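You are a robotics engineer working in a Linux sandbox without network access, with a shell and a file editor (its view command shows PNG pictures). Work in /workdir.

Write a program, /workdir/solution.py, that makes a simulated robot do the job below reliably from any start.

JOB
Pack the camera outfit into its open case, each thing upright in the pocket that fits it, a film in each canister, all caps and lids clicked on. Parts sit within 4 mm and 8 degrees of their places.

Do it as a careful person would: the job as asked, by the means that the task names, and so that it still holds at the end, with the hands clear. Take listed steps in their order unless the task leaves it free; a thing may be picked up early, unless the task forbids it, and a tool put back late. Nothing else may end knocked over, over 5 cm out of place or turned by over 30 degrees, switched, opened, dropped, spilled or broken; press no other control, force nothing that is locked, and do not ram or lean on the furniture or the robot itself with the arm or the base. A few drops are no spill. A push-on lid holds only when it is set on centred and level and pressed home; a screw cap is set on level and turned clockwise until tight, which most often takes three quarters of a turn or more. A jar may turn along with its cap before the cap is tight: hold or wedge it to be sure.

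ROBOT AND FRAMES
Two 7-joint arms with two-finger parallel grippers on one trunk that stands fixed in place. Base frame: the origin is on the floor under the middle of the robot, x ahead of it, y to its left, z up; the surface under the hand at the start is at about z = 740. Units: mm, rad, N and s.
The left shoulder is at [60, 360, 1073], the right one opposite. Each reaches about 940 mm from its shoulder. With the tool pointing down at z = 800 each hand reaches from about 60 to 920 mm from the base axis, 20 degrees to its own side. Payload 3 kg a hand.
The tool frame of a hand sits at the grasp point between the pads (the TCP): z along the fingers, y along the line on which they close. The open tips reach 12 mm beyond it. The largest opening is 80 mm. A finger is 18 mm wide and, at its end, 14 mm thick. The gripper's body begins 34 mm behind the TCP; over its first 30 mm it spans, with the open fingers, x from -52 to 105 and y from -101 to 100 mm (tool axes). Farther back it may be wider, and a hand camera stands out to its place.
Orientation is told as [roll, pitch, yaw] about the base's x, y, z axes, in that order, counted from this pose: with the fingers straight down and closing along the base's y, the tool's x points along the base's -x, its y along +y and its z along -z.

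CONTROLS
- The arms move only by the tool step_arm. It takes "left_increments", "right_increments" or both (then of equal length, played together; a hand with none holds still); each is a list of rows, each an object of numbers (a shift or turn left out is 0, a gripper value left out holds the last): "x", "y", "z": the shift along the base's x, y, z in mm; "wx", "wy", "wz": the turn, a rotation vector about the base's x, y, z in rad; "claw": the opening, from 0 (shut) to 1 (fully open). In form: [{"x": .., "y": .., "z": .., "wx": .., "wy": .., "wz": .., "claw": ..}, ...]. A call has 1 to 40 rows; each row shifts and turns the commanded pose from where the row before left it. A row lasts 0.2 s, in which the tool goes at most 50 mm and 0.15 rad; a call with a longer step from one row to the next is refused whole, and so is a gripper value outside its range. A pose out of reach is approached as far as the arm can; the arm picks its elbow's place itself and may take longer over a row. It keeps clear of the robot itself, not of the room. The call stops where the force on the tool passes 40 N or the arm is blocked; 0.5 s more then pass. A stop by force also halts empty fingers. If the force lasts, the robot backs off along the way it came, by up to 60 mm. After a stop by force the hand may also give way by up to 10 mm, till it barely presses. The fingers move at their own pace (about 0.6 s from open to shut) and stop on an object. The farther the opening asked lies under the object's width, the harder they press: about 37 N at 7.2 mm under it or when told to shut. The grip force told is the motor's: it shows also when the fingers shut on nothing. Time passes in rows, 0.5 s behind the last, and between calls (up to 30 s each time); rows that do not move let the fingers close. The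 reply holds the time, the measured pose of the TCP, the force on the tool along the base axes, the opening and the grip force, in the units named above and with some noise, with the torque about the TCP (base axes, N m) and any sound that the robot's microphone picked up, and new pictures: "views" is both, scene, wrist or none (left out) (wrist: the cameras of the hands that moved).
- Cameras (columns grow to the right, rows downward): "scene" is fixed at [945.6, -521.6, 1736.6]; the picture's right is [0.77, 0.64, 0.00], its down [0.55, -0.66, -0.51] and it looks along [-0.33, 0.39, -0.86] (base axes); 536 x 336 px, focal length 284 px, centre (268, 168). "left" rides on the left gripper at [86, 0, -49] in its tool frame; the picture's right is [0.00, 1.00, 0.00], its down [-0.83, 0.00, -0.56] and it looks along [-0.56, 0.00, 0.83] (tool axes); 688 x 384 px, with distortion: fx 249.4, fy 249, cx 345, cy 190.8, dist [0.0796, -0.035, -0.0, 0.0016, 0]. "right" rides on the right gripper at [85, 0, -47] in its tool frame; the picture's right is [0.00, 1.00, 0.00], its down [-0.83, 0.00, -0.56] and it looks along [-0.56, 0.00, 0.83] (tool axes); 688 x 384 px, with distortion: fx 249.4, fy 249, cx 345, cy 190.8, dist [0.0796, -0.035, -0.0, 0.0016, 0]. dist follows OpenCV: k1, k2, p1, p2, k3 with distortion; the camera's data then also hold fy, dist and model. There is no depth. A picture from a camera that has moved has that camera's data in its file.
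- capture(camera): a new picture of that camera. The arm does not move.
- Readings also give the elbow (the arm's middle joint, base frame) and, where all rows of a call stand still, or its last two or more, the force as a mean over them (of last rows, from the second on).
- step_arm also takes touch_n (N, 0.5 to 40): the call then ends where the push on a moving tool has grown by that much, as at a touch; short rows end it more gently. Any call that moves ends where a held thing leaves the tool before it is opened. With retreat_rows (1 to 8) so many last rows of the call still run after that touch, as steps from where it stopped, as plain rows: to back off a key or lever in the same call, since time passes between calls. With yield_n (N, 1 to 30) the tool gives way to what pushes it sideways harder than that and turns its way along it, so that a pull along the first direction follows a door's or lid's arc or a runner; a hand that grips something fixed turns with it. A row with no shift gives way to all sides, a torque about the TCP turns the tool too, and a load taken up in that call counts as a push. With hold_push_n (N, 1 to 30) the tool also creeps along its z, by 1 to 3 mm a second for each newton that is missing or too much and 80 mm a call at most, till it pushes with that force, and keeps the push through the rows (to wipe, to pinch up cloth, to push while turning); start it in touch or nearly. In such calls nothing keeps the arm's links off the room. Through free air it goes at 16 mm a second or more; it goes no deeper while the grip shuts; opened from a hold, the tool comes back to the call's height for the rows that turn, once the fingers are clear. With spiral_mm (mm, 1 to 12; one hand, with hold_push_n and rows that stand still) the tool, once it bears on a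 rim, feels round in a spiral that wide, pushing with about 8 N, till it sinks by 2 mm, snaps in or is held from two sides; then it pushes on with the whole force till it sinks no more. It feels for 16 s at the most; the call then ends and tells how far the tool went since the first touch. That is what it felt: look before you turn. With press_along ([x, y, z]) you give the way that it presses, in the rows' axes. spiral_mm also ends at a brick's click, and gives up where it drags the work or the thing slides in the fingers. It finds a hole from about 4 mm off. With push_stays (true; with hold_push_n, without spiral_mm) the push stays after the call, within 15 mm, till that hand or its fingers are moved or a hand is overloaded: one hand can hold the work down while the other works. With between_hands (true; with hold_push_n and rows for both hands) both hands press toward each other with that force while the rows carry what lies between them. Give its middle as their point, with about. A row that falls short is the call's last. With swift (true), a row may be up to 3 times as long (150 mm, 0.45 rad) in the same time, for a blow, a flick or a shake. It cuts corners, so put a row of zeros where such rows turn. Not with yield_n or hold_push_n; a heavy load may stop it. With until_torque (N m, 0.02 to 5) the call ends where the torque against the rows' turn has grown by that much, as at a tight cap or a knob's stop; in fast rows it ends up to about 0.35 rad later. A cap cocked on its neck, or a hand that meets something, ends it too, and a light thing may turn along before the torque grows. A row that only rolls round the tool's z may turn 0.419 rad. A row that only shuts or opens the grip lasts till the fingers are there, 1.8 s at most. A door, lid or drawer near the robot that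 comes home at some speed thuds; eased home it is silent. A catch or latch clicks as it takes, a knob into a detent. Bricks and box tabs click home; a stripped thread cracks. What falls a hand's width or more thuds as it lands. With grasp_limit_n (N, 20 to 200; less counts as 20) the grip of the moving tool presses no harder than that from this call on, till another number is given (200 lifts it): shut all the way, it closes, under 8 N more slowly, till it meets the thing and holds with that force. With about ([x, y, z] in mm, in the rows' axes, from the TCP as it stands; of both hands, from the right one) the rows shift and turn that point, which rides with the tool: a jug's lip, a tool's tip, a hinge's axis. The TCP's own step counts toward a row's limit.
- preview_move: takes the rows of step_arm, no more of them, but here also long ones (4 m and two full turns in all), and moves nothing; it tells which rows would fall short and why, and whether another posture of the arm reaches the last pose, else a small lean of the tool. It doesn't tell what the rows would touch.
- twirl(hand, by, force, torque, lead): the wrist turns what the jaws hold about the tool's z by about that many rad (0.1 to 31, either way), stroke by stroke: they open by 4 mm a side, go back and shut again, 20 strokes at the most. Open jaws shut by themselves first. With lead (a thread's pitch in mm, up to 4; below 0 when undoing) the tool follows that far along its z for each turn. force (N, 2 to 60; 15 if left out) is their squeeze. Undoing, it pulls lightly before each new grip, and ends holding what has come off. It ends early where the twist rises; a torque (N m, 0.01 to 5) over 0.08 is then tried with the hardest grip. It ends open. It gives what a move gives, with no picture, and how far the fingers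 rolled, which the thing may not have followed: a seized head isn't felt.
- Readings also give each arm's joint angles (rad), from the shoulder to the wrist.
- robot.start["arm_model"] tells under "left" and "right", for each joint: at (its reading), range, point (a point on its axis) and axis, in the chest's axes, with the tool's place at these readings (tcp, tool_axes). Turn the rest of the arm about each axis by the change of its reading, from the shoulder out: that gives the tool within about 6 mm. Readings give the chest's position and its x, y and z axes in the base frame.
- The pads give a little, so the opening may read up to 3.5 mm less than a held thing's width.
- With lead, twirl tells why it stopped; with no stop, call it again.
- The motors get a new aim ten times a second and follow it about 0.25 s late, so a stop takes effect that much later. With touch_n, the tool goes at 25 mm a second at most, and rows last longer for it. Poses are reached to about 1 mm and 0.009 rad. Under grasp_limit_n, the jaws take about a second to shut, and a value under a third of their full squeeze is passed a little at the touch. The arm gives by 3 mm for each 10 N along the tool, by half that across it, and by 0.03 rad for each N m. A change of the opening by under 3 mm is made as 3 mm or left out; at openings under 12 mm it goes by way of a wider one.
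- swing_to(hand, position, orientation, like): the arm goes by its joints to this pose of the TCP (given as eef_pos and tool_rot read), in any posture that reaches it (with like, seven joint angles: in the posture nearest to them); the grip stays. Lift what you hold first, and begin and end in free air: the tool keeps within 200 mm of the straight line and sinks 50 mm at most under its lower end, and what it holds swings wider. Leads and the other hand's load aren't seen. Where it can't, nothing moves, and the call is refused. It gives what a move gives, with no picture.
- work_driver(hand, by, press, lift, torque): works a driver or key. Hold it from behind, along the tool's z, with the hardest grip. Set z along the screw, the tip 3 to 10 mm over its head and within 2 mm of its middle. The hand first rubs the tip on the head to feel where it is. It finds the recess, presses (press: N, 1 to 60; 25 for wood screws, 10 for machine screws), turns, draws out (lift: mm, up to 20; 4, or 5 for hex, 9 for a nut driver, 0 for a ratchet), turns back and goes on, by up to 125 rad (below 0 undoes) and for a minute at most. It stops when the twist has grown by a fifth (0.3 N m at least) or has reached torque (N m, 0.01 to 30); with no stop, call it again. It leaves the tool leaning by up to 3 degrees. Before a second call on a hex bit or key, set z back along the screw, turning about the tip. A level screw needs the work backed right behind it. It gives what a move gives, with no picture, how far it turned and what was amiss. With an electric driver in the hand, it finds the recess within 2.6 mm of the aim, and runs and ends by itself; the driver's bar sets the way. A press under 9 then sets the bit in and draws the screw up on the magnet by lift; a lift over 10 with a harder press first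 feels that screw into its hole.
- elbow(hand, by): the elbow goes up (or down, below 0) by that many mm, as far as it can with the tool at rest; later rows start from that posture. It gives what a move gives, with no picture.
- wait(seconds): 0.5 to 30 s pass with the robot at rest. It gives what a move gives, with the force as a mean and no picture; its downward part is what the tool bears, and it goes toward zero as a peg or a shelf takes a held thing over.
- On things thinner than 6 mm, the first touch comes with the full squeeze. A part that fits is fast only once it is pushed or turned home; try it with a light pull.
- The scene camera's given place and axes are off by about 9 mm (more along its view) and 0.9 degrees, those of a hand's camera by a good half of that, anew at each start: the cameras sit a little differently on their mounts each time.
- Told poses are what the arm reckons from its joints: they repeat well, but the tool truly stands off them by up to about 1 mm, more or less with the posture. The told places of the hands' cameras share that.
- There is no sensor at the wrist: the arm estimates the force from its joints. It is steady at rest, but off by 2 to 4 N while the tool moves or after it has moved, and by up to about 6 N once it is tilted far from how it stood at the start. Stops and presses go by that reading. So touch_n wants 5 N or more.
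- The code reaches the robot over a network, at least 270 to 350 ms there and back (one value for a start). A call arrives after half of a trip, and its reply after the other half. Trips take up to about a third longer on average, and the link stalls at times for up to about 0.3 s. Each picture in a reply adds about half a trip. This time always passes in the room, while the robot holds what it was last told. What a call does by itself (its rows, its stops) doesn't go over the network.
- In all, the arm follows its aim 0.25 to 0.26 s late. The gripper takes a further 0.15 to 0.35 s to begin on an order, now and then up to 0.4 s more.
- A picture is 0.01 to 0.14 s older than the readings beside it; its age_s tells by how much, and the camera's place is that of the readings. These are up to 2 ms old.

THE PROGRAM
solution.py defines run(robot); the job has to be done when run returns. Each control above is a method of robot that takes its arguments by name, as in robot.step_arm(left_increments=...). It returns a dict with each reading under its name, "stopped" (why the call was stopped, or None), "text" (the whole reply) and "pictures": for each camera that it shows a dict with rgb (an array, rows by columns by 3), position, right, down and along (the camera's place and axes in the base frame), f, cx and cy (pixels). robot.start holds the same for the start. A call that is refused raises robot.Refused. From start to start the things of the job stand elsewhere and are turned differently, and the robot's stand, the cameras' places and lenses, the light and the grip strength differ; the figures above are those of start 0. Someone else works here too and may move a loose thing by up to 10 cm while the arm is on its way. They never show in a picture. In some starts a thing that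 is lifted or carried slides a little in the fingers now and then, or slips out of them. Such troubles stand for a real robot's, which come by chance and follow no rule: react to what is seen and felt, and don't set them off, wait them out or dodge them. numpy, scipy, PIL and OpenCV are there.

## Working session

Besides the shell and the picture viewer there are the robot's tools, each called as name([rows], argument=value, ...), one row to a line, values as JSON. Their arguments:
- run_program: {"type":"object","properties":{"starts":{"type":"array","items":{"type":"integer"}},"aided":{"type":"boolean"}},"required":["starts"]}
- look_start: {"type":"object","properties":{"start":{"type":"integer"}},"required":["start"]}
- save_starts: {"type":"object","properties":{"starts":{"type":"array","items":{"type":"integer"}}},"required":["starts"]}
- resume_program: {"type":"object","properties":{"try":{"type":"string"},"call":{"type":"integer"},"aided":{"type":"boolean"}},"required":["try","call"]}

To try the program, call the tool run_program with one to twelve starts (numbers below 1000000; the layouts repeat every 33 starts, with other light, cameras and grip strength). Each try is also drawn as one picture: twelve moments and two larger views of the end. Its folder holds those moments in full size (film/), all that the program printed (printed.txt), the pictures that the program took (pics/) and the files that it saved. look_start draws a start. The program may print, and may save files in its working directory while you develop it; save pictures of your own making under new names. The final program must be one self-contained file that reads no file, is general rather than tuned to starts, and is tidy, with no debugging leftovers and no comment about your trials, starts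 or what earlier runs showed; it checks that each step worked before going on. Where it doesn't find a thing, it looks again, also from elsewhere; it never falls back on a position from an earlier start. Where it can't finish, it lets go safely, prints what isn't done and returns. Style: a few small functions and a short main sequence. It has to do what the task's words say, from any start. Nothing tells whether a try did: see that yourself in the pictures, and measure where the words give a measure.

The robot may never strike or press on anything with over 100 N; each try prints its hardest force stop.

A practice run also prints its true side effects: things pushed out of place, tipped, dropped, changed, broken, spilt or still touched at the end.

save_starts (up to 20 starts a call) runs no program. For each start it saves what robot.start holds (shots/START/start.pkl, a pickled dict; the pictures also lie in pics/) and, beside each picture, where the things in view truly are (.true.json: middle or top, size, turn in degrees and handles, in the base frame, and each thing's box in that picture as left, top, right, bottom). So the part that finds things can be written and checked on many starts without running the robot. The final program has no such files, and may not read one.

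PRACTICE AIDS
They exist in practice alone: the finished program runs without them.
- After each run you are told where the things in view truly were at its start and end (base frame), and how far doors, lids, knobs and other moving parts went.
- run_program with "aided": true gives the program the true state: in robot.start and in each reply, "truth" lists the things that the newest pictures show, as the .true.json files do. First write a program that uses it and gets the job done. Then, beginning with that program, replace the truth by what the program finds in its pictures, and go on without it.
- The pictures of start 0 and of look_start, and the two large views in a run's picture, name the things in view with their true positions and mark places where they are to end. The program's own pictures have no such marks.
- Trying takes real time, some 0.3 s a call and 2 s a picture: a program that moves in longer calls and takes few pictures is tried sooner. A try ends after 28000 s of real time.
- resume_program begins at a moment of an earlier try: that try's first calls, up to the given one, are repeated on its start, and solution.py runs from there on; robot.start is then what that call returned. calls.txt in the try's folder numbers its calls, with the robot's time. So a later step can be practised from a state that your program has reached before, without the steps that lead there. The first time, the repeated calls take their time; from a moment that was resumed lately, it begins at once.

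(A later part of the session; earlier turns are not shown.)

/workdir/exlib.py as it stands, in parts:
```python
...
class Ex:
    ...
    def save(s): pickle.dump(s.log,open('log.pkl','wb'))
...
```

run_program(starts=[206,207,208,209,210,211,212,213,214,230])

```text
start 206: the program ran to its end; ended at 895 s after 477 calls; force stops 0; side effects: none; picture: runs/030_start206/film.png
truly, at the start (base frame, mm): film camera middle [778.0, 515.0, 783.0], turned -98.0 degrees; light meter middle [403.0, 406.0, 776.0], turned 165.0 degrees; flash unit middle [532.0, 328.0, 781.0], turned 145.0 degrees; short lens middle [596.0, 516.0, 762.0], turned -102.0 degrees; medium lens middle [609.0, 412.0, 770.0], turned -30.0 degrees; long lens middle [779.0, 385.0, 784.0], turned 28.0 degrees; film canister middle [647.0, -275.0, 766.0], turned -20.0 degrees; film roll middle [587.0, -260.0, 763.0], turned -54.0 degrees; film canister middle [666.0, -454.0, 766.0], turned -59.0 degrees; film roll middle [420.0, -14.0, 763.0], turned -171.0 degrees; film canister middle [766.0, -288.0, 766.0], turned 43.0 degrees; film roll middle [844.0, -326.0, 763.0], turned 73.0 degrees; small lens cap middle [461.0, -177.0, 746.0], turned -89.0 degrees; medium lens cap middle [758.0, -186.0, 746.0], turned -109.0 degrees; large lens cap middle [473.0, -80.0, 746.0], turned -14.0 degrees; canister lid middle [566.0, -372.0, 745.0], turned -38.0 degrees
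truly, at the end (base frame, mm): film camera middle [700.0, 173.0, 795.0], turned -90.0 degrees; light meter middle [608.0, 225.0, 788.0], turned 90.0 degrees; flash unit middle [609.0, 165.0, 793.0], turned 90.0 degrees; short lens middle [608.0, -51.0, 774.0], turned -144.0 degrees; medium lens middle [700.0, -41.0, 782.0], turned -64.0 degrees; long lens middle [700.0, 48.0, 796.0], turned 4.0 degrees; film canister middle [609.0, 3.0, 778.0], turned -24.0 degrees; small lens cap middle [608.0, -51.0, 794.0], turned -87.0 degrees; medium lens cap middle [700.0, -41.0, 810.0], turned -120.0 degrees; large lens cap middle [700.0, 48.0, 838.0], turned -27.0 degrees; canister lid middle [610.0, 52.0, 804.0], turned 9.0 degrees; canister lid middle [608.0, 102.0, 804.0], turned 178.0 degrees; canister lid middle [609.0, 3.0, 804.0], turned 7.0 degrees
setback: the camera did not go home
all packed

start 207: the program ran to its end; ended at 1272 s after 662 calls; force stops 0; side effects: none; picture: runs/030_start207/film.png
truly, at the start (base frame, mm): film camera middle [616.0, 346.0, 783.0], turned -170.0 degrees; light meter middle [595.0, 565.0, 776.0], turned -66.0 degrees; flash unit middle [844.0, 473.0, 781.0], turned 132.0 degrees; short lens middle [899.0, 338.0, 762.0], turned 89.0 degrees; medium lens middle [807.0, 321.0, 770.0], turned -163.0 degrees; long lens middle [709.0, 566.0, 784.0], turned 104.0 degrees; film canister middle [805.0, -144.0, 766.0], turned -110.0 degrees; film roll middle [659.0, -133.0, 763.0], turned 120.0 degrees; film canister middle [875.0, -121.0, 766.0], turned -141.0 degrees; film roll middle [704.0, -221.0, 763.0], turned 26.0 degrees; film canister middle [785.0, -317.0, 766.0], turned 161.0 degrees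; film roll middle [761.0, -400.0, 763.0], turned 128.0 degrees; small lens cap middle [528.0, -363.0, 746.0], turned -15.0 degrees; medium lens cap middle [588.0, -261.0, 746.0], turned -141.0 degrees; large lens cap middle [393.0, -367.0, 746.0], turned 97.0 degrees; canister lid middle [450.0, 25.0, 745.0], turned 135.0 degrees
truly, at the end (base frame, mm): film camera middle [699.0, 175.0, 795.0], turned -89.0 degrees; light meter middle [605.0, 225.0, 788.0], turned -90.0 degrees; flash unit middle [606.0, 164.0, 793.0], turned 91.0 degrees; short lens middle [608.0, -51.0, 774.0], turned -130.0 degrees; medium lens middle [699.0, -40.0, 782.0], turned -162.0 degrees; long lens middle [700.0, 50.0, 796.0], turned 70.0 degrees; film canister middle [608.0, 54.0, 778.0], turned 92.0 degrees; film canister middle [606.0, 3.0, 778.0], turned -175.0 degrees; small lens cap middle [608.0, -51.0, 794.0], turned 21.0 degrees; medium lens cap middle [699.0, -40.0, 810.0], turned -141.0 degrees; large lens cap middle [700.0, 50.0, 838.0], turned 98.0 degrees; canister lid middle [608.0, 54.0, 804.0], turned 111.0 degrees; canister lid middle [608.0, 104.0, 804.0], turned 80.0 degrees; canister lid middle [606.0, 3.0, 804.0], turned -67.0 degrees
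setback: the long lens slipped
all packed

start 208: the program ran to its end; ended at 1173 s after 591 calls; force stops 0; side effects: none; picture: runs/030_start208/film.png
truly, at the start (base frame, mm): film camera middle [425.0, 287.0, 783.0], turned -125.0 degrees; light meter middle [414.0, 421.0, 776.0], turned 53.0 degrees; flash unit middle [855.0, 345.0, 781.0], turned 48.0 degrees; short lens middle [589.0, 468.0, 762.0], turned 164.0 degrees; medium lens middle [565.0, 326.0, 770.0], turned -35.0 degrees; long lens middle [683.0, 362.0, 784.0], turned 34.0 degrees; film canister middle [717.0, -196.0, 766.0], turned 27.0 degrees; film roll middle [735.0, -260.0, 763.0], turned -94.0 degrees; film canister middle [864.0, -144.0, 766.0], turned 27.0 degrees; film roll middle [850.0, -68.0, 763.0], turned -82.0 degrees; film canister middle [618.0, -446.0, 766.0], turned 3.0 degrees; film roll middle [522.0, -347.0, 763.0], turned -93.0 degrees; small lens cap middle [587.0, -142.0, 746.0], turned -145.0 degrees; medium lens cap middle [479.0, -94.0, 746.0], turned 102.0 degrees; large lens cap middle [366.0, -184.0, 746.0], turned -47.0 degrees; canister lid middle [602.0, -266.0, 745.0], turned 45.0 degrees
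truly, at the end (base frame, mm): film camera middle [701.0, 173.0, 795.0], turned -91.0 degrees; light meter middle [608.0, 226.0, 788.0], turned -91.0 degrees; flash unit middle [607.0, 166.0, 793.0], turned 89.0 degrees; short lens middle [604.0, -50.0, 774.0], turned 117.0 degrees; medium lens middle [697.0, -39.0, 782.0], turned -47.0 degrees; long lens middle [699.0, 48.0, 796.0], turned 11.0 degrees; film canister middle [607.0, 3.0, 778.0], turned 43.0 degrees; small lens cap middle [604.0, -50.0, 794.0], turned -146.0 degrees; medium lens cap middle [697.0, -39.0, 810.0], turned 79.0 degrees; large lens cap middle [699.0, 48.0, 838.0], turned -2.0 degrees; canister lid middle [606.0, 54.0, 804.0], turned 82.0 degrees; canister lid middle [606.0, 104.0, 804.0], turned -37.0 degrees; canister lid middle [607.0, 3.0, 804.0], turned 41.0 degrees
setback: the film is not where it was
all packed

start 209: the program ran to its end; ended at 1144 s after 592 calls; force stops 1, the hardest at 40 N; side effects: none; picture: runs/030_start209/film.png
truly, at the start (base frame, mm): film camera middle [695.0, 431.0, 783.0], turned -124.0 degrees; light meter middle [931.0, 376.0, 776.0], turned -120.0 degrees; flash unit middle [548.0, 627.0, 781.0], turned 40.0 degrees; short lens middle [387.0, 194.0, 762.0], turned 157.0 degrees; medium lens middle [439.0, 401.0, 770.0], turned -42.0 degrees; long lens middle [875.0, 304.0, 784.0], turned 173.0 degrees; film canister middle [394.0, -212.0, 766.0], turned 77.0 degrees; film roll middle [557.0, -110.0, 763.0], turned 7.0 degrees; film canister middle [787.0, -220.0, 766.0], turned 50.0 degrees; film roll middle [794.0, -80.0, 763.0], turned 93.0 degrees; film canister middle [873.0, -134.0, 766.0], turned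 35.0 degrees; film roll middle [793.0, -297.0, 763.0], turned 87.0 degrees; small lens cap middle [677.0, -426.0, 746.0], turned 40.0 degrees; medium lens cap middle [591.0, -192.0, 746.0], turned 61.0 degrees; large lens cap middle [682.0, -174.0, 746.0], turned 164.0 degrees; canister lid middle [467.0, -24.0, 745.0], turned -171.0 degrees
truly, at the end (base frame, mm): film camera middle [702.0, 223.0, 795.0], turned -89.0 degrees; light meter middle [609.0, 275.0, 788.0], turned -90.0 degrees; flash unit middle [611.0, 215.0, 793.0], turned 90.0 degrees; short lens middle [609.0, -2.0, 774.0], turned 158.0 degrees; medium lens middle [702.0, 10.0, 782.0], turned -66.0 degrees; long lens middle [702.0, 99.0, 796.0], turned 13.0 degrees; small lens cap middle [609.0, -2.0, 794.0], turned 74.0 degrees; medium lens cap middle [702.0, 10.0, 810.0], turned 49.0 degrees; large lens cap middle [702.0, 99.0, 838.0], turned 167.0 degrees; canister lid middle [611.0, 104.0, 804.0], turned -159.0 degrees; canister lid middle [609.0, 154.0, 804.0], turned 74.0 degrees; canister lid middle [611.0, 53.0, 804.0], turned -88.0 degrees
setback: the small lens cap is not where it was
all packed

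start 210: the program ran to its end; ended at 1055 s after 538 calls; force stops 0; side effects: none; picture: runs/030_start210/film.png
truly, at the start (base frame, mm): film camera middle [814.0, 460.0, 783.0], turned -175.0 degrees; light meter middle [667.0, 333.0, 776.0], turned 115.0 degrees; flash unit middle [444.0, 123.0, 781.0], turned -88.0 degrees; short lens middle [790.0, 286.0, 762.0], turned 97.0 degrees; medium lens middle [645.0, 475.0, 770.0], turned -75.0 degrees; long lens middle [885.0, 246.0, 784.0], turned 31.0 degrees; film canister middle [712.0, -394.0, 766.0], turned 105.0 degrees; film roll middle [563.0, -347.0, 763.0], turned 3.0 degrees; film canister middle [731.0, -272.0, 766.0], turned -81.0 degrees; film roll middle [768.0, -342.0, 763.0], turned 150.0 degrees; film canister middle [547.0, -244.0, 766.0], turned -16.0 degrees; film roll middle [641.0, -328.0, 763.0], turned 11.0 degrees; small lens cap middle [448.0, -340.0, 746.0], turned 39.0 degrees; medium lens cap middle [658.0, -210.0, 746.0], turned 87.0 degrees; large lens cap middle [564.0, -438.0, 746.0], turned -73.0 degrees; canister lid middle [347.0, -125.0, 745.0], turned 170.0 degrees
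truly, at the end (base frame, mm): film camera middle [700.0, 123.0, 795.0], turned -90.0 degrees; light meter middle [607.0, 176.0, 788.0], turned 90.0 degrees; flash unit middle [608.0, 115.0, 793.0], turned -91.0 degrees; short lens middle [606.0, -100.0, 774.0], turned 85.0 degrees; medium lens middle [700.0, -91.0, 782.0], turned -109.0 degrees; long lens middle [699.0, -2.0, 796.0], turned 42.0 degrees; film canister middle [606.0, -48.0, 778.0], turned 129.0 degrees; film canister middle [608.0, 3.0, 778.0], turned -58.0 degrees; small lens cap middle [606.0, -100.0, 794.0], turned 62.0 degrees; medium lens cap middle [700.0, -91.0, 810.0], turned 52.0 degrees; large lens cap middle [699.0, -2.0, 838.0], turned -50.0 degrees; canister lid middle [607.0, 54.0, 804.0], turned 169.0 degrees; canister lid middle [606.0, -48.0, 804.0], turned 49.0 degrees; canister lid middle [608.0, 3.0, 804.0], turned 44.0 degrees
all packed

start 211: the program ran to its end; ended at 1075 s after 559 calls; force stops 0; side effects: none; picture: runs/030_start211/film.png
truly, at the start (base frame, mm): film camera middle [600.0, 354.0, 783.0], turned -104.0 degrees; light meter middle [855.0, 447.0, 776.0], turned -47.0 degrees; flash unit middle [831.0, 525.0, 781.0], turned 40.0 degrees; short lens middle [413.0, 102.0, 762.0], turned -125.0 degrees; medium lens middle [630.0, 517.0, 770.0], turned -11.0 degrees; long lens middle [834.0, 289.0, 784.0], turned 66.0 degrees; film canister middle [401.0, -160.0, 766.0], turned 144.0 degrees; film roll middle [811.0, -175.0, 763.0], turned -161.0 degrees; film canister middle [735.0, -382.0, 766.0], turned 54.0 degrees; film roll middle [882.0, -80.0, 763.0], turned 7.0 degrees; film canister middle [740.0, -248.0, 766.0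], turned -164.0 degrees; film roll middle [805.0, -411.0, 763.0], turned 11.0 degrees; small lens cap middle [520.0, -246.0, 746.0], turned 35.0 degrees; medium lens cap middle [646.0, -255.0, 746.0], turned -146.0 degrees; large lens cap middle [655.0, -152.0, 746.0], turned 124.0 degrees; canister lid middle [622.0, -378.0, 745.0], turned -109.0 degrees
truly, at the end (base frame, mm): film camera middle [700.0, 172.0, 795.0], turned -91.0 degrees; light meter middle [609.0, 226.0, 788.0], turned -90.0 degrees; flash unit middle [608.0, 165.0, 793.0], turned 90.0 degrees; short lens middle [606.0, -51.0, 774.0], turned -165.0 degrees; medium lens middle [700.0, -41.0, 782.0], turned -45.0 degrees; long lens middle [700.0, 47.0, 796.0], turned -15.0 degrees; film canister middle [606.0, 2.0, 778.0], turned 89.0 degrees; small lens cap middle [606.0, -51.0, 794.0], turned 41.0 degrees; medium lens cap middle [700.0, -41.0, 810.0], turned -146.0 degrees; large lens cap middle [700.0, 47.0, 838.0], turned 102.0 degrees; canister lid middle [606.0, 2.0, 804.0], turned -75.0 degrees; canister lid middle [607.0, 54.0, 804.0], turned -128.0 degrees; canister lid middle [606.0, 103.0, 804.0], turned -51.0 degrees
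setback: the film slid in the fingers
all packed

start 212: the program ran to its end; ended at 1353 s after 694 calls; force stops 0; side effects: none; picture: runs/030_start212/film.png
truly, at the start (base frame, mm): film camera middle [713.0, 448.0, 783.0], turned -52.0 degrees; light meter middle [728.0, 202.0, 776.0], turned 57.0 degrees; flash unit middle [943.0, 220.0, 781.0], turned 26.0 degrees; short lens middle [645.0, 289.0, 762.0], turned -116.0 degrees; medium lens middle [478.0, 396.0, 770.0], turned -79.0 degrees; long lens middle [857.0, 234.0, 784.0], turned -177.0 degrees; film canister middle [823.0, -372.0, 766.0], turned 82.0 degrees; film roll middle [449.0, -277.0, 763.0], turned 106.0 degrees; film canister middle [703.0, -390.0, 766.0], turned -24.0 degrees; film roll middle [437.0, 0.0, 763.0], turned 62.0 degrees; film canister middle [673.0, -228.0, 766.0], turned -95.0 degrees; film roll middle [626.0, -332.0, 763.0], turned -138.0 degrees; small lens cap middle [589.0, -463.0, 746.0], turned -127.0 degrees; medium lens cap middle [702.0, -513.0, 746.0], turned 132.0 degrees; large lens cap middle [830.0, -163.0, 746.0], turned 166.0 degrees; canister lid middle [554.0, -237.0, 745.0], turned 7.0 degrees
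truly, at the end (base frame, mm): film camera middle [699.0, 72.0, 795.0], turned -90.0 degrees; light meter middle [606.0, 124.0, 788.0], turned 90.0 degrees; flash unit middle [607.0, 64.0, 793.0], turned 90.0 degrees; short lens middle [606.0, -152.0, 774.0], turned -139.0 degrees; medium lens middle [698.0, -140.0, 782.0], turned -124.0 degrees; long lens middle [700.0, -52.0, 796.0], turned -73.0 degrees; film canister middle [607.0, -48.0, 778.0], turned 118.0 degrees; film canister middle [607.0, -98.0, 778.0], turned 14.0 degrees; film canister middle [606.0, 1.0, 778.0], turned -95.0 degrees; small lens cap middle [606.0, -152.0, 794.0], turned -92.0 degrees; medium lens cap middle [698.0, -140.0, 810.0], turned 155.0 degrees; large lens cap middle [700.0, -52.0, 838.0], turned -67.0 degrees; canister lid middle [607.0, -48.0, 804.0], turned 20.0 degrees; canister lid middle [606.0, 1.0, 804.0], turned 83.0 degrees; canister lid middle [607.0, -98.0, 804.0], turned 90.0 degrees
setback: the film is not where it was
setback: the camera did not go home
all packed

start 213: the program ran to its end; ended at 2386 s after 1233 calls; force stops 1, the hardest at 40 N; side effects: none; picture: runs/030_start213/film.png
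truly, at the start (base frame, mm): film camera middle [677.0, 305.0, 783.0], turned 57.0 degrees; light meter middle [892.0, 60.0, 776.0], turned -67.0 degrees; flash unit middle [562.0, 229.0, 781.0], turned -180.0 degrees; short lens middle [452.0, 306.0, 762.0], turned -76.0 degrees; medium lens middle [410.0, 207.0, 770.0], turned -3.0 degrees; long lens middle [828.0, 366.0, 784.0], turned 42.0 degrees; film canister middle [783.0, -251.0, 766.0], turned 49.0 degrees; film roll middle [655.0, -487.0, 763.0], turned 170.0 degrees; film canister middle [952.0, -311.0, 766.0], turned -31.0 degrees; film roll middle [907.0, -127.0, 763.0], turned 51.0 degrees; film canister middle [701.0, -359.0, 766.0], turned -61.0 degrees; film roll middle [878.0, -178.0, 763.0], turned 146.0 degrees; small lens cap middle [573.0, -499.0, 746.0], turned 46.0 degrees; medium lens cap middle [465.0, -219.0, 746.0], turned -145.0 degrees; large lens cap middle [424.0, -383.0, 746.0], turned 6.0 degrees; canister lid middle [693.0, -282.0, 745.0], turned -3.0 degrees
truly, at the end (base frame, mm): film camera middle [669.0, 67.0, 823.0], turned -96.0 degrees; light meter middle [611.0, 128.0, 788.0], turned -91.0 degrees; flash unit middle [610.0, 67.0, 793.0], turned -90.0 degrees; short lens middle [605.0, -148.0, 774.0], turned -101.0 degrees; medium lens middle [697.0, -139.0, 782.0], turned -142.0 degrees; long lens middle [699.0, -51.0, 796.0], turned 19.0 degrees; film canister middle [606.0, -94.0, 778.0], turned 70.0 degrees; film canister middle [610.0, 5.0, 778.0], turned -68.0 degrees; film canister middle [608.0, -44.0, 778.0], turned -41.0 degrees; small lens cap middle [605.0, -148.0, 794.0], turned 90.0 degrees; medium lens cap middle [697.0, -139.0, 810.0], turned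 -158.0 degrees; large lens cap middle [699.0, -51.0, 838.0], turned 30.0 degrees; canister lid middle [606.0, -94.0, 804.0], turned 5.0 degrees; canister lid middle [608.0, -44.0, 804.0], turned 7.0 degrees; canister lid middle [610.0, 5.0, 804.0], turned 4.0 degrees
setback: the camera slipped
setback: the case did not slide
setback: the camera slipped
setback: the camera did not go home
setback: the camera slipped
setback: found no camera
setback: found no camera
setback: found no camera
setback: found no camera
setback: found no camera
setback: found no camera
setback: found no camera
setback: found no camera
not packed: camera

start 214: the program ran to its end; ended at 1264 s after 648 calls; force stops 0; side effects: none; picture: runs/030_start214/film.png
truly, at the start (base frame, mm): film camera middle [864.0, 333.0, 783.0], turned 41.0 degrees; light meter middle [644.0, 420.0, 776.0], turned 143.0 degrees; flash unit middle [512.0, 344.0, 781.0], turned -108.0 degrees; short lens middle [564.0, 423.0, 762.0], turned -159.0 degrees; medium lens middle [646.0, 315.0, 770.0], turned 93.0 degrees; long lens middle [765.0, 540.0, 784.0], turned 81.0 degrees; film canister middle [919.0, -151.0, 766.0], turned -21.0 degrees; film roll middle [481.0, -62.0, 763.0], turned 86.0 degrees; film canister middle [671.0, -172.0, 766.0], turned 0.0 degrees; film roll middle [823.0, -105.0, 763.0], turned -21.0 degrees; film canister middle [768.0, -262.0, 766.0], turned 105.0 degrees; film roll middle [659.0, -312.0, 763.0], turned 140.0 degrees; small lens cap middle [665.0, -381.0, 746.0], turned 26.0 degrees; medium lens cap middle [428.0, -342.0, 746.0], turned -177.0 degrees; large lens cap middle [557.0, -196.0, 746.0], turned -10.0 degrees; canister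 lid middle [859.0, -356.0, 745.0], turned 142.0 degrees
truly, at the end (base frame, mm): film camera middle [699.0, 172.0, 795.0], turned -91.0 degrees; light meter middle [608.0, 225.0, 788.0], turned 89.0 degrees; flash unit middle [607.0, 164.0, 793.0], turned -91.0 degrees; short lens middle [604.0, -51.0, 774.0], turned 145.0 degrees; medium lens middle [697.0, -41.0, 782.0], turned 80.0 degrees; long lens middle [697.0, 47.0, 796.0], turned 45.0 degrees; film canister middle [605.0, 2.0, 778.0], turned -114.0 degrees; small lens cap middle [604.0, -51.0, 794.0], turned 61.0 degrees; medium lens cap middle [697.0, -41.0, 810.0], turned -179.0 degrees; large lens cap middle [697.0, 47.0, 838.0], turned -11.0 degrees; canister lid middle [605.0, 103.0, 804.0], turned 107.0 degrees; canister lid middle [605.0, 54.0, 804.0], turned -14.0 degrees; canister lid middle [605.0, 2.0, 804.0], turned 69.0 degrees
all packed

start 230: the program ran to its end; ended at 1216 s after 626 calls; force stops 0; side effects: none; picture: runs/030_start230/film.png
truly, at the start (base frame, mm): film camera middle [671.0, 252.0, 783.0], turned -89.0 degrees; light meter middle [463.0, 231.0, 776.0], turned -12.0 degrees; flash unit middle [520.0, 390.0, 781.0], turned 99.0 degrees; short lens middle [780.0, 237.0, 762.0], turned 144.0 degrees; medium lens middle [669.0, 407.0, 770.0], turned -44.0 degrees; long lens middle [931.0, 255.0, 784.0], turned -111.0 degrees; film canister middle [836.0, -245.0, 766.0], turned -106.0 degrees; film roll middle [644.0, -402.0, 763.0], turned -50.0 degrees; film canister middle [468.0, -314.0, 766.0], turned -141.0 degrees; film roll middle [812.0, -348.0, 763.0], turned 163.0 degrees; film canister middle [870.0, -447.0, 766.0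], turned -131.0 degrees; film roll middle [744.0, -379.0, 763.0], turned -30.0 degrees; small lens cap middle [680.0, -478.0, 746.0], turned -87.0 degrees; medium lens cap middle [530.0, -240.0, 746.0], turned 176.0 degrees; large lens cap middle [637.0, -320.0, 746.0], turned 41.0 degrees; canister lid middle [729.0, -246.0, 745.0], turned -91.0 degrees
truly, at the end (base frame, mm): film camera middle [802.0, 78.0, 795.0], turned -90.0 degrees; light meter middle [709.0, 130.0, 788.0], turned -90.0 degrees; flash unit middle [709.0, 68.0, 793.0], turned 90.0 degrees; short lens middle [710.0, -147.0, 774.0], turned 145.0 degrees; medium lens middle [802.0, -136.0, 782.0], turned 168.0 degrees; long lens middle [801.0, -47.0, 796.0], turned 38.0 degrees; film canister middle [710.0, -44.0, 778.0], turned -79.0 degrees; film canister middle [711.0, -93.0, 778.0], turned -129.0 degrees; film canister middle [709.0, 6.0, 778.0], turned 169.0 degrees; small lens cap middle [710.0, -147.0, 794.0], turned -50.0 degrees; medium lens cap middle [802.0, -136.0, 810.0], turned 165.0 degrees; large lens cap middle [801.0, -47.0, 838.0], turned 54.0 degrees; canister lid middle [710.0, -44.0, 804.0], turned -103.0 degrees; canister lid middle [709.0, 6.0, 804.0], turned 107.0 degrees; canister lid middle [711.0, -93.0, 804.0], turned 119.0 degrees
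all packed
```

```bash
cd /workdir; cat mc/a.out mc/b.out | grep -v "ok $" | cut -c1-330; cat mc/a.out mc/b.out | wc -l; pgrep -f tmc.py; ls runs/030_start213/pics | grep png | tr '\n' ' ' | sed 's/.png//g; s/_left/L/g; s/_right/R/g'
```

```text
236 5 91s aside 12 slides 8 FAIL 1 far [('flash unit', 932)] {'(slip film [ 643. -128.])': 1, '(moved flash unit [968. 151.])': 1, '(slip fallen canister [ 858. -440.])': 1, '(slip fallen canister [ 860. -438.])': 1, '(slip canister [ 883. -159.])': 1, '(slip fallen canister [ 837. -149.])': 1, '(slip fallen canister [ 823. -130
246 15 77s aside 12 slides 7 FAIL 18 far [('fallen light meter', 908)] {'(slip large lens cap [ 378. -318.])': 1, '(moved film [ 550. -371.])': 1, '(slip fallen light meter [918.  61.])': 1, 'found no way to move the fallen light meter': 5}
254 23 14s aside 4 slides 4 FAIL 18 far [('fallen canister', 880)] {'(slip fallen canister [793. -12.])': 1, '(moved fallen canister [877. -34.])': 1, 'found no way to move the fallen canister': 6}
274 10 26s aside 7 slides 5 FAIL 18 far [('fallen canister', 944)] {'(slip medium lens [597. 349.])': 1, '(slip fallen canister [ 899. -178.])': 1, '(moved fallen canister [ 990. -199.])': 1, 'found no way to move the fallen canister': 5}
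278 14 82s aside 7 slides 6 FAIL 1 far [('flash unit', 990)] {'(slip fallen canister [ 676. -228.])': 1, '(moved flash unit [1036.  194.])': 1, '(slip medium lens [438. 376.])': 1, '(slip camera [758. 418.])': 1, 'found no way to move the flash unit': 15}
282 18 20s aside 0 slides 0 FAIL 2 far [('fallen flash unit', 850)] {'(slip canister [ 513. -378.])': 1, '(slip film [472. 184.])': 1, '(moved canister lid [292. -94.])': 1, '(slip fallen flash unit [902. 482.])': 1, 'found no way to move the fallen flash unit': 7}
284 20 39s aside 5 slides 4 FAIL 3 far [('canister', 964)] {'(slip flash unit [732. 501.])': 1, '(moved canister [961. -16.])': 1, 'found no way to move the canister': 15}
213 15 63s aside 11 slides 5 FAIL 2 far [('film', 911)] {'(moved film [ 957. -202.])': 1, 'found no way to move the film': 15}
247 16 58s aside 8 slides 5 FAIL 3 far [('canister', 930)] {'(moved canister [ 955. -110.])': 1, 'found no way to move the canister': 15}
265 1 26s aside 2 slides 0 FAIL 5 far [('fallen long lens', 929)] {'(moved canister lid [ 836. -235.])': 1, '(slip fallen long lens [983. 465.])': 1, 'found no way to move the fallen long lens': 7}
271 7 53s aside 6 slides 4 FAIL 2 far [('film', 911)] {'(moved film [ 969. -297.])': 1, 'found no way to move the film': 14}
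295 31 45s aside 5 slides 7 FAIL 2 far [('film', 946)] {'(slip camera [650. 314.])': 1, '(moved light meter [726. 463.])': 1, '(slip film [944.  25.])': 1, '(slip canister [ 866. -160.])': 1, 'found no way to move the film': 15}
100
000L 000R 000_scene 003L 006L 008L 011L 013L 016L 018L 022L 025L 027L 030L 032L 035L 037L 040L 042L 046R 049R 051R 053R 056R 058R 061R 065R 067R 070R 072R 075R 077R 080R 082R 084R 092L 097L 1001R 1003R 1005R 1008R 1011R 1013R 1015R 1019L 1022L 1024L 1026L 1028L 1030L 1033L 1035L 1037L 1041L 1043L 1045L 1048L 1050L 1052L 1054L 1056L 1058L 105L 1062R 1065R 1067R 1069R 1071R 1074R 1077R 1079R 1081R 1084R 1087R 1089R 1092R 1094R 1096R 1099R 1101R 1103R 1107L 110L 1110L 1112L 1114L 1117L 1119L 1122L 1124L 1126L 1129L 1131L 1133L 1135L 1137L 1139L 1142L 1144L 1146L 1151R 1155R 1157R 1159R 1162R 1164R 1167R 1169R 1171R 1174R 1177R 1179R 1181R 1183R 1186R 1188R 1191R 1193R 1197L 1199L 119L 1201L 1203L 1205L 1207L 1210L 1212L 1214L 1218L 121L 1220L 1222L 1224L 1226L 1228L 1230L 1232L 1234L 1238R 123L 1240R 1242R 1244R 1246R 1249R 1251R 1253R 1255R 1258R 1261R 1263R 1265R 1267R 126L 1270R 1272R 1274R 1276R 1282L 1285L 1287L 1289L 128L 1291L 1294L 1296L 1298L 1300L 130L 132L 135L 137L 142L 148L 154L 160L 161R 179L 180R 187R 192R 198R 201R 207R 213R 218R 223R 230R 233R 238R 244R 249L 250R 268L 269R 274R 279R 285R 290R 295R 301R 305R 311R 317R 321R 327R 332R 336R 341R 346R 350R 355R 360R 365L 366R 384L 385R 390L 395L 400L 407L 408R 427R 432R 434R 436R 448L 449R 463L 464R 468R 474R 476R 478R 490R 495R 499R 501R 513R 518R 521R 523R 536R 541R 543R 545R 556R 561R 564R 566R 579R 584R 587R 589R 602R 607R 609R 611R 621R 626R 629R 631R 644L 649L 652L 654L 665R 671R 673R 675R 687R 692R 695R 697R 706R 711R 713R 715R 725L 730L 733L 735L 745R 750R 752R 754R 768L 773L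 779L 781L 783L 785L 787L 789L 791L 793L 795L 798L 803L 808L 810L 824L 826L 828L 830L 832L 834L 836L 838L 840L 844R 846R 848R 851R 853R 855R 857R 859R 861R 866L 871L 873L 875L 884L 886L 888L 890L 893L 895L 897L 900L 902L 906R 909R 911R 913R 916R 918R 921R 923R 925R 930L 935L 940L 942L 954L 956L 958L 960L 962L 964L 966L 968L 970L 974R 976R 978R 980R 982R 985R 988R 991R 993R 996R 999R 
```

View /workdir/runs/030_start213/film.png

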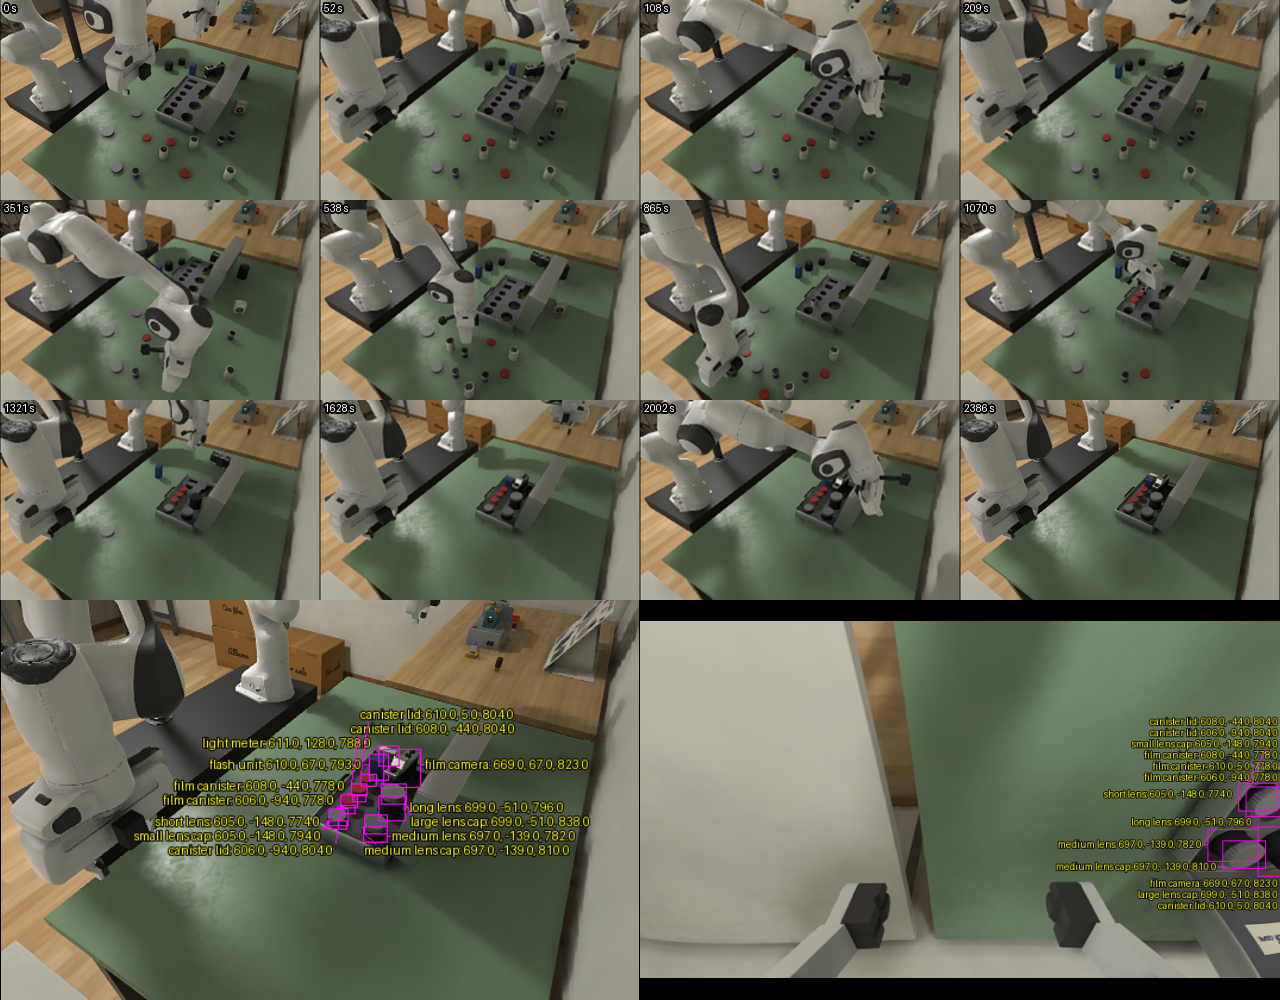

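```bash
cd /workdir && python3 - <<'E'
from PIL import Image,ImageDraw
fs=['105_left','110_left','768_left','773_left','798_left','803_left','808_left','810_left','824_left','830_left','873_left','875_left']
W,H=516,288
im=Image.new('RGB',(3*W,4*H))
for i,f in enumerate(fs):
    p=Image.open(f'runs/030_start213/pics/{f}.png').convert('RGB').resize((W,H),Image.LANCZOS)
    ImageDraw.Draw(p).text((4,4),f,fill=(255,255,0))
    im.paste(p,(i%3*W,i//3*H))
im.save('view/h213.png')
E
awk '$2>1305 && $2<1440' runs/030_start213/calls.txt | sed 's/ s step_arm//; s/ s capture/C/' | tr '\n' ';'
```

```text
676 1306.9;677 1307.2C;678 1309.0;679 1309.3C;680 1310.8;681 1313.8;682 1315.6;683 1317.4;684 1320.6;685 1323.6;686 1324.8;687 1327.2;688 1327.5C;689 1328.8;690 1331.6;691 1333.5;692 1335.1;693 1335.4C;694 1341.0;695 1341.3C;696 1343.1;697 1343.4C;698 1345.6;699 1346.6;700 1347.6;701 1348.6;702 1349.8;703 1351.6;704 1355.1;705 1356.5;706 1358.3;707 1361.2;708 1363.8;709 1365.8;710 1371.4;711 1371.7C;712 1372.9;713 1375.9;714 1377.8;715 1379.6;716 1379.9C;717 1386.3;718 1387.3;719 1388.5;720 1391.9;721 1392.2C;722 1395.3;723 1395.6C;724 1398.5;725 1398.8C;726 1400.9;727 1401.2C;728 1405.4;729 1405.7C;730 1409.0;731 1409.3C;732 1411.7;733 1412.0C;734 1414.7;735 1415.0C;736 1418.0;737 1418.3C;738 1425.0;739 1427.6;740 1427.9C;741 1429.2;742 1432.0;743 1433.9;744 1435.7;745 1436.0C;
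```

View /workdir/view/h213.png

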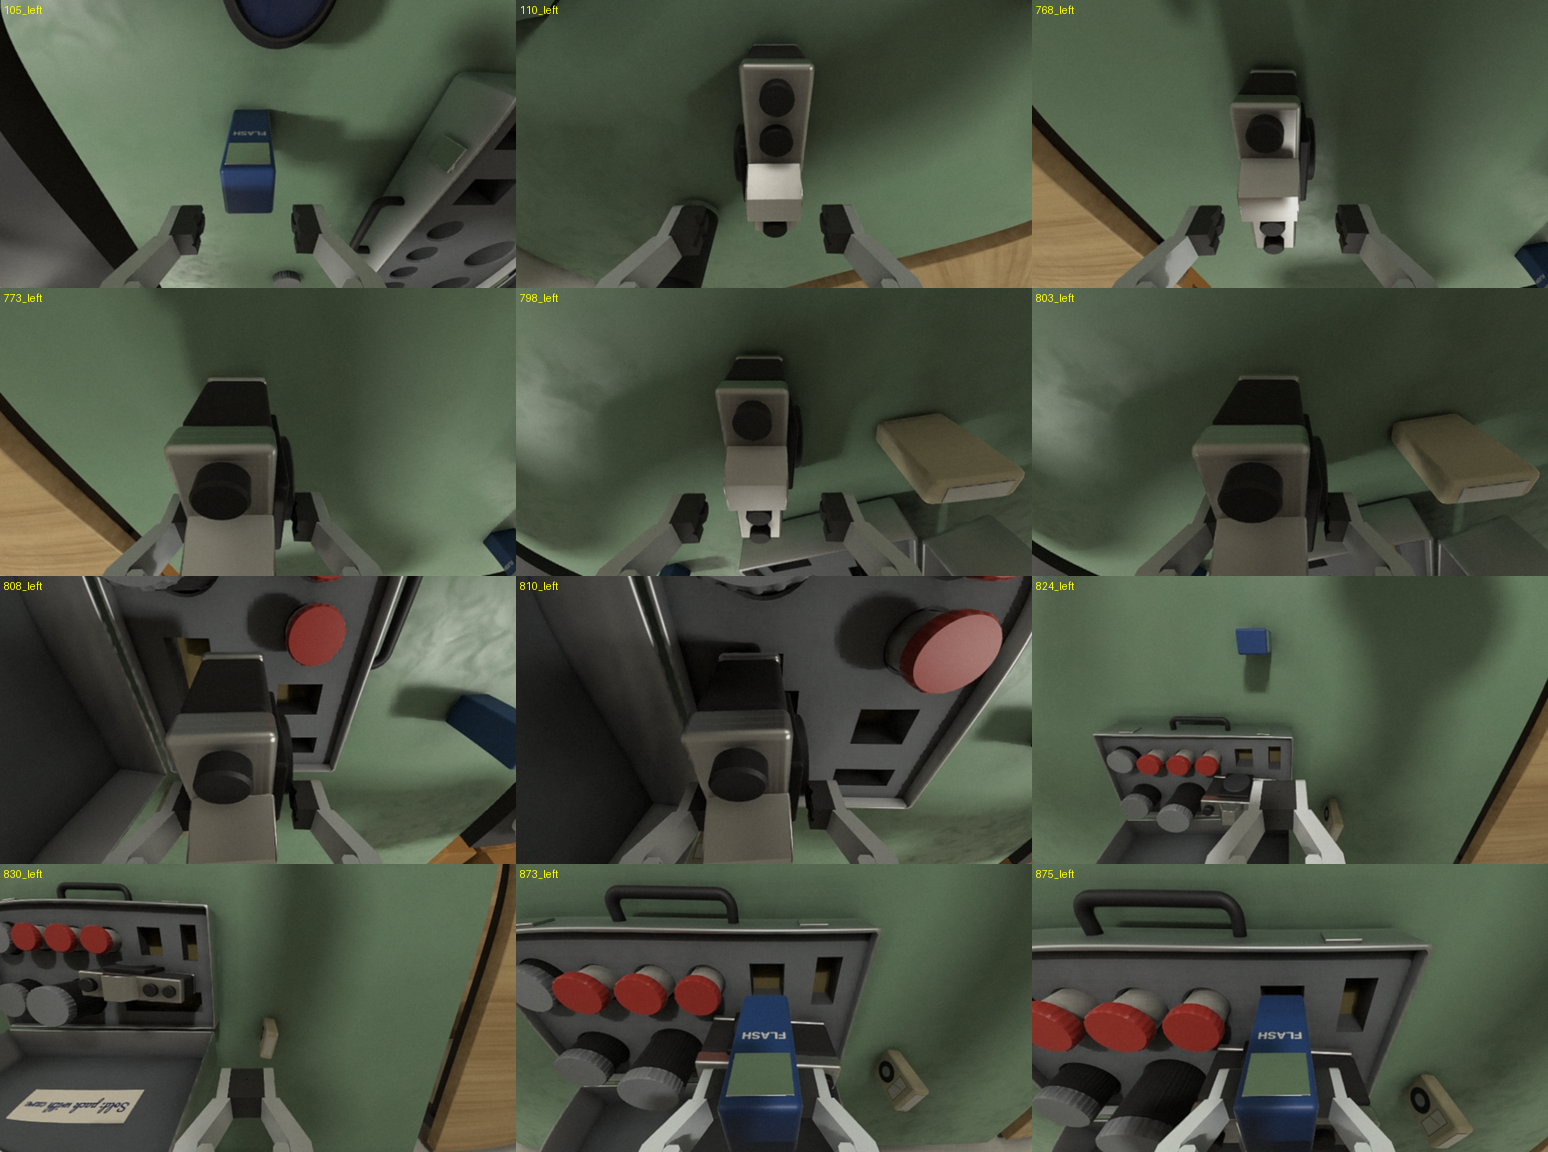

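```bash
cd /workdir && grep -c "camera did not go home" runs/0{2[2-9],30}_*/printed.txt | grep -v ":0"; ls -d runs/0{2[2-9],30}_* | wc -l; cat runs/0{2[2-9],30}_*/printed.txt | grep "^setback" | sed 's/the .* slipped/X slipped/; s/the .* is not where/X not where/' | sort | uniq -c | sort -rn | head -30; sed -n 95,200p src/a_shapes.py; cat exlib.py | head -40; for r in 206 212; do ls runs/030_start$r/pics | grep png | tail -22| tr '\n' ' ' | sed 's/.png//g; s/_left/L/g; s/_right/R/g'; echo; tail -105 runs/030_start$r/calls.txt | head -40 | sed 's/ s step_arm//; s/ s capture/C/' | tr '\n' ';'; echo; done
```

```text
runs/022_start100/printed.txt:1
runs/023_start142/printed.txt:1
runs/024_start144/printed.txt:1
runs/026_start168/printed.txt:1
runs/027_start178/printed.txt:3
runs/027_start182/printed.txt:1
runs/027_start183/printed.txt:1
runs/028_start194/printed.txt:1
runs/030_start206/printed.txt:1
runs/030_start212/printed.txt:1
runs/030_start213/printed.txt:1
90
     70 setback: X slipped
     52 setback: X not where it was
     28 setback: the canister lid did not go home
     16 setback: found no way to move the long lens
     15 setback: found no way to move the canister
     14 setback: found no camera
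     13 setback: the camera did not go home
     12 setback: the large lens cap did not go home
      9 setback: found no canister lid
      7 setback: the left hand has no way to [ 470.  150. 1025.]
      7 setback: found no way to the things behind the lid
      7 setback: found no flash unit
      6 setback: found no canister
      5 setback: the small lens cap did not go home
      3 setback: the medium lens cap did not go home
      3 setback: the dangling camera does not stand where it was put
      2 setback: the film slid in the fingers
      2 setback: the fallen film lay the other way round
      2 setback: the fallen canister lay the other way round
      1 setback: the right hand did not get to [620. -50. 870.]
      1 setback: the long lens slid in the fingers
      1 setback: the left hand did not get to [468. 101. 794.]
      1 setback: the large lens cap slid in the fingers
      1 setback: the large lens cap does not stand where it was put
      1 setback: the hand met something on its way to the canister lid
      1 setback: the flash unit slid in the fingers
      1 setback: the case did not slide
      1 setback: the canister slid in the fingers
      1 setback: the canister lid does not stand where it was put
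      1 setback: the camera does not stand where it was put
    return np.array(points) @ block.axes.T + block.centre


def beads(block, size):
    """Rows of [x, y, z, radius]: small balls that stand for the block in tests of clearance."""
    r = min(size, block.half.min())
    rows = [np.linspace(r - h, h - r, int(np.ceil((h - r) / (0.8 * r))) + 1) for h in block.half]
    grid = np.array(list(itertools.product(*rows)))
    core = block.half[:2] - max(block.radius, r)
    out = grid[:, :2] - grid[:, :2].clip(-core, core)
    grid[:, :2] -= out - unit(out) * np.linalg.norm(out, axis=1, keepdims=True).clip(0, max(block.radius - r, 0))
    return np.c_[grid @ block.axes.T + block.centre, np.full(len(grid), r)]


# ---------------------------------------------------------------- the outfit and its case

TABLE, FOAM, FLOOR = 740.0, 40.0, 12.0  # the foam's top and the pockets' floors are told from the table


@dataclass(eq=False)
class Kind:
    name: str
    size: tuple
    look: list  # blocks whose hull is what shows against the mat
    grips: tuple  # how far above its foot the fingers may end
    pale: tuple = ()  # spots that are paler than those at its other end
    extras: tuple = ()  # blocks that jut out of it
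    upright: "Kind" = None  # of a fallen thing: what it is once it stands again


def bevelled(x, y, low, high, bevel):
    cut = 0.6 * bevel
    return [box((-x, x), (-y, y), (low + cut, high - cut), bevel),
            box((cut - x, x - cut), (cut - y, y - cut), (low, high), bevel - cut)]


def lens(name, width, height, grips):
    look = [drum(width - 0.6, 8, height - 8.5), drum(width - 8.5, 8, height)]
    return Kind(name, (width, width, height), look, grips, [(0, 0, 3)])


def cap(name, width):
    return Kind(name, (width, width, 12), [drum(width - 0.5, 0.6, 11.5)], (2.5,))


CAMERA = Kind("camera", (128, 34, 68), bevelled(63.5, 16.5, 2.4, 69, 3.8), (43, 50), [(25, y, 75) for y in (-4, 0, 4)],
              (box((-15, 39), (-29, 0), (4, 58)), box((-8, 32), (-16, 16), (60, 86)), box((-58, 58), (-9, 9), (60, 77))))
METER = Kind("light meter", (22, 52, 72), bevelled(11, 26, 0, 72, 4), (45, 52), [(0, 0, 58)])
FLASH = Kind("flash unit", (32, 40, 82), bevelled(15.8, 19.6, 0.5, 81.2, 3.2), (54, 62), [(0, 0, 66)])
CANISTER = Kind("canister", (33, 33, 53), [drum(33, 1, 53)], (34,), [(0, 0, 0)])
FILM = Kind("film", (24, 24, 42), [drum(23.5, 2.5, 41.5), drum(11, 3, 46.5)], (33,), [(0, 0, 35)])
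LID = Kind("canister lid", (39, 39, 10), [drum(38, 0.5, 9.5)], (2.5,))
LENSES = [lens("short lens", 45, 44, (30,)), lens("medium lens", 52, 60, (35,)), lens("long lens", 58, 88, (56, 64))]
CAPS = [cap("small lens cap", 45), cap("medium lens cap", 52), cap("large lens cap", 58)]
COVERS = [LID, *CAPS]

# Pockets as (thing, x, y, yaw) in the frame of the case, whose lid stands open on its +x side.
POCKETS = [(CANISTER, -48, -82, 0), (CANISTER, -48, -32, 0), (CANISTER, -48, 18, 0),
           (LENSES[0], -48, -136, 0), (LENSES[1], 44, -125, 0), (LENSES[2], 44, -36, 0),
           (CAMERA, 50, 88, -np.pi / 2), (FLASH, -48, 80, np.pi / 2), (METER, -48, 140, np.pi / 2)]
CAMERA_POCKET = [(-65, -18), (-16, -18), (-16, -30), (40, -30), (40, -18), (65, -18), (65, 18), (-65, 18)]
CHAMFER = 2.2

LID_POSE = pose_of(103, 0, 53, pitch=0.169)
HANDLE = box((-127, -98), (-50, 50), (15, 45))
CASE_BULK = [box((-98, 100), (-174, 174), (0, 52)), HANDLE, *placed([box((0, 64), (-174, 174), (0, 197))], LID_POSE)]
CASE_WALLS = [*[box(xs, (-174, 174), (0, 52)) for xs in ((-100, -94), (94, 104))],
              *[box((-98, 100), ys, (0, 52)) for ys in ((-175, -170), (170, 175))]]
CASE_PARTS = [box((-98, 100), (-174, 174), (0, FOAM - 5)), HANDLE, *CASE_WALLS,
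              *placed([box((52, 64), (-174, 174), (0, 197)), box((0, 64), (-174, 174), (192, 197)),
                       box((0, 64), (-174, 174), (0, 5)), box((0, 64), (-175, -170), (0, 197)),
                       box((0, 64), (170, 175), (0, 197))], LID_POSE)]


def is_round(kind):
    return kind.size[0] == kind.size[1]


def parts(kind):
    x, y, height = kind.size
    return [box((-x / 2, x / 2), (-y / 2, y / 2), (0, height), x / 2 * is_round(kind)), *kind.extras]


def lying(kind, turn):
    """The kind on its side, with its top toward +x."""
    x, y, height = kind.size
    thick, wide = (y, x) if turn else (x, y)
    look = placed(placed(kind.look, pose_of(yaw=turn)), pose_of(-height / 2, 0, thick / 2, pitch=np.pi / 2))
    level = kind.pale[0][2]
    ring = np.array([spot for a in (-0.5, 0.5) for b in (-0.15, 0, 0.15) for spot in ((0, a, b), (0, b, a))])
    pale = ring * (1 if level else 0.4) * [0, wide, thick] + [level - height / 2, 0, thick / 2]
    return Kind("fallen " + kind.name, (height, wide, thick), look, (max(thick / 2 - 9, 2.5),), pale, upright=kind)


def upturned(kind):
    return Kind("upturned " + kind.name, kind.size, kind.look, kind.grips, upright=kind)


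FALLEN = [lying(kind, 0) for kind in (CANISTER, FILM, FLASH, METER, *LENSES)]
FALLEN += [lying(kind, np.pi / 2) for kind in (FLASH, METER)]


def pocket_rim(kind, x, y, yaw):
    """The corners of a pocket's mouth, anticlockwise; a round one's lie at the foot of its chamfer."""
    a, b = np.array(kind.size[:2]) / 2 + 1
    rim = CAMERA_POCKET if kind is CAMERA else [(-a, -b), (a, -b), (a, b), (-a, b)]
import numpy as np, pickle, time
from scipy.spatial.transform import Rotation as Rot
R0=np.diag([-1.,1,-1])
def rpy(r,p,y): return Rot.from_euler('xyz',[r,p,y]).as_matrix()@R0
class Ex:
    def __init__(s,robot):
        s.r=robot; s.last=robot.start; s.log=[]
    def pose(s,h): return np.array(s.last[h+'_eef_pos']), rpy(*s.last[h+'_tool_rot'])
    def rows(s,h,p,R,step=40,claw=None,pad=0):
        p0,R0_=s.pose(h)
        d=np.array(p,float)-p0; w=Rot.from_matrix(R@R0_.T).as_rotvec()
        n=int(max(1,np.ceil(np.linalg.norm(d)/step),np.ceil(np.linalg.norm(w)/0.14)))
        row=dict(zip(['x','y','z','wx','wy','wz'],map(float,np.r_[d,w]/n)))
        if claw is not None: row['claw']=claw
        return [row]*n+[{'x':0}]*pad
    def go(s,h,p,R,views=None,tag='',step=40,claw=None,pad=0,**k):
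        a={h+'_increments':s.rows(h,p,R,step,claw,pad)}
        if views: a['views']=views
        s.last=s.r.step_arm(**a,**k)
        q,Q=s.pose(h)
        print(tag,h,'t',s.last['time_s'],'err',(q-p).round(1),np.degrees(Rot.from_matrix(Q@R.T).as_rotvec()).round(2),'F',s.last[h+'_wrist_force'],'w',s.last[h+'_width'],s.last['stopped'])
        s.keep(tag,h)
        return s.last
    def keep(s,tag,h):
        d=dict(s.last); d['tag']=tag; d['hand']=h; s.log.append(d)
    def save(s): pickle.dump(s.log,open('log.pkl','wb'))
def extra(e):
    t=[l for l in e.last['text'].split('\n') if not any(l.startswith(k) for k in('time_s','left','right','chest','stopped'))]
    if t: print('   TEXT',t)
def call(e,h,rows,tag='',**k):
    e.last=e.r.step_arm(**{h+'_increments':rows},**k); s=e.last
    print(tag,'t',s['time_s'],s[h+'_eef_pos'],s[h+'_tool_rot'],'F',s[h+'_wrist_force'],'M',s[h+'_moment'],'w',s[h+'_width'],s[h+'_finger_force'],(s['stopped'] or '')[:90]); extra(e); e.keep(tag,h)
def tr(e,name):
    print('   TRUE',[(t['centre'],t['tilt'],t['yaw'],t['foot_top_z']) for t in e.last.get('truth',[]) if t['name']==name])
396L 411R 416R 419R 421R 437L 443L 446L 448L 463L 467L 472L 477L 479L 489L 494L 498L 500L 511L 516L 518L 520L 
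373 682.9;374 683.1C;375 685.1;376 686.2;377 687.2;378 688.3;379 689.4;380 691.2;381 695.4;382 696.7;383 698.1;384 699.9;385 703.1;386 705.9;387 707.9;388 711.0;389 712.3;390 712.7C;391 713.9;392 716.9;393 718.9;394 720.5;395 721.0C;396 725.1;397 727.3;398 727.7C;399 729.6;400 729.9C;401 731.6;402 732.6;403 734.5;404 745.8;405 749.0;406 750.5;407 753.5;408 762.3;409 771.2;410 772.6;411 775.6;412 776.8;
625L 639R 644R 646R 648R 663L 668L 672L 674L 686L 690L 695L 699L 701L 713L 718L 721L 723L 735L 741L 744L 746L 
590 1168.2C;591 1173.1;592 1173.4C;593 1175.2;594 1175.5C;595 1177.6;596 1178.6;597 1179.7;598 1180.7;599 1181.7;600 1183.5;601 1187.0;602 1188.4;603 1190.3;604 1193.3;605 1196.0;606 1197.3;607 1201.4;608 1201.7C;609 1203.0;610 1205.8;611 1207.8;612 1209.6;613 1209.9C;614 1212.2 s elbow;615 1215.9;616 1218.1;617 1218.4C;618 1220.2;619 1220.5C;620 1222.2;621 1223.2;622 1224.8;623 1229.9;624 1233.1;625 1234.8;626 1237.9;627 1242.0;628 1244.7;629 1246.2;
```

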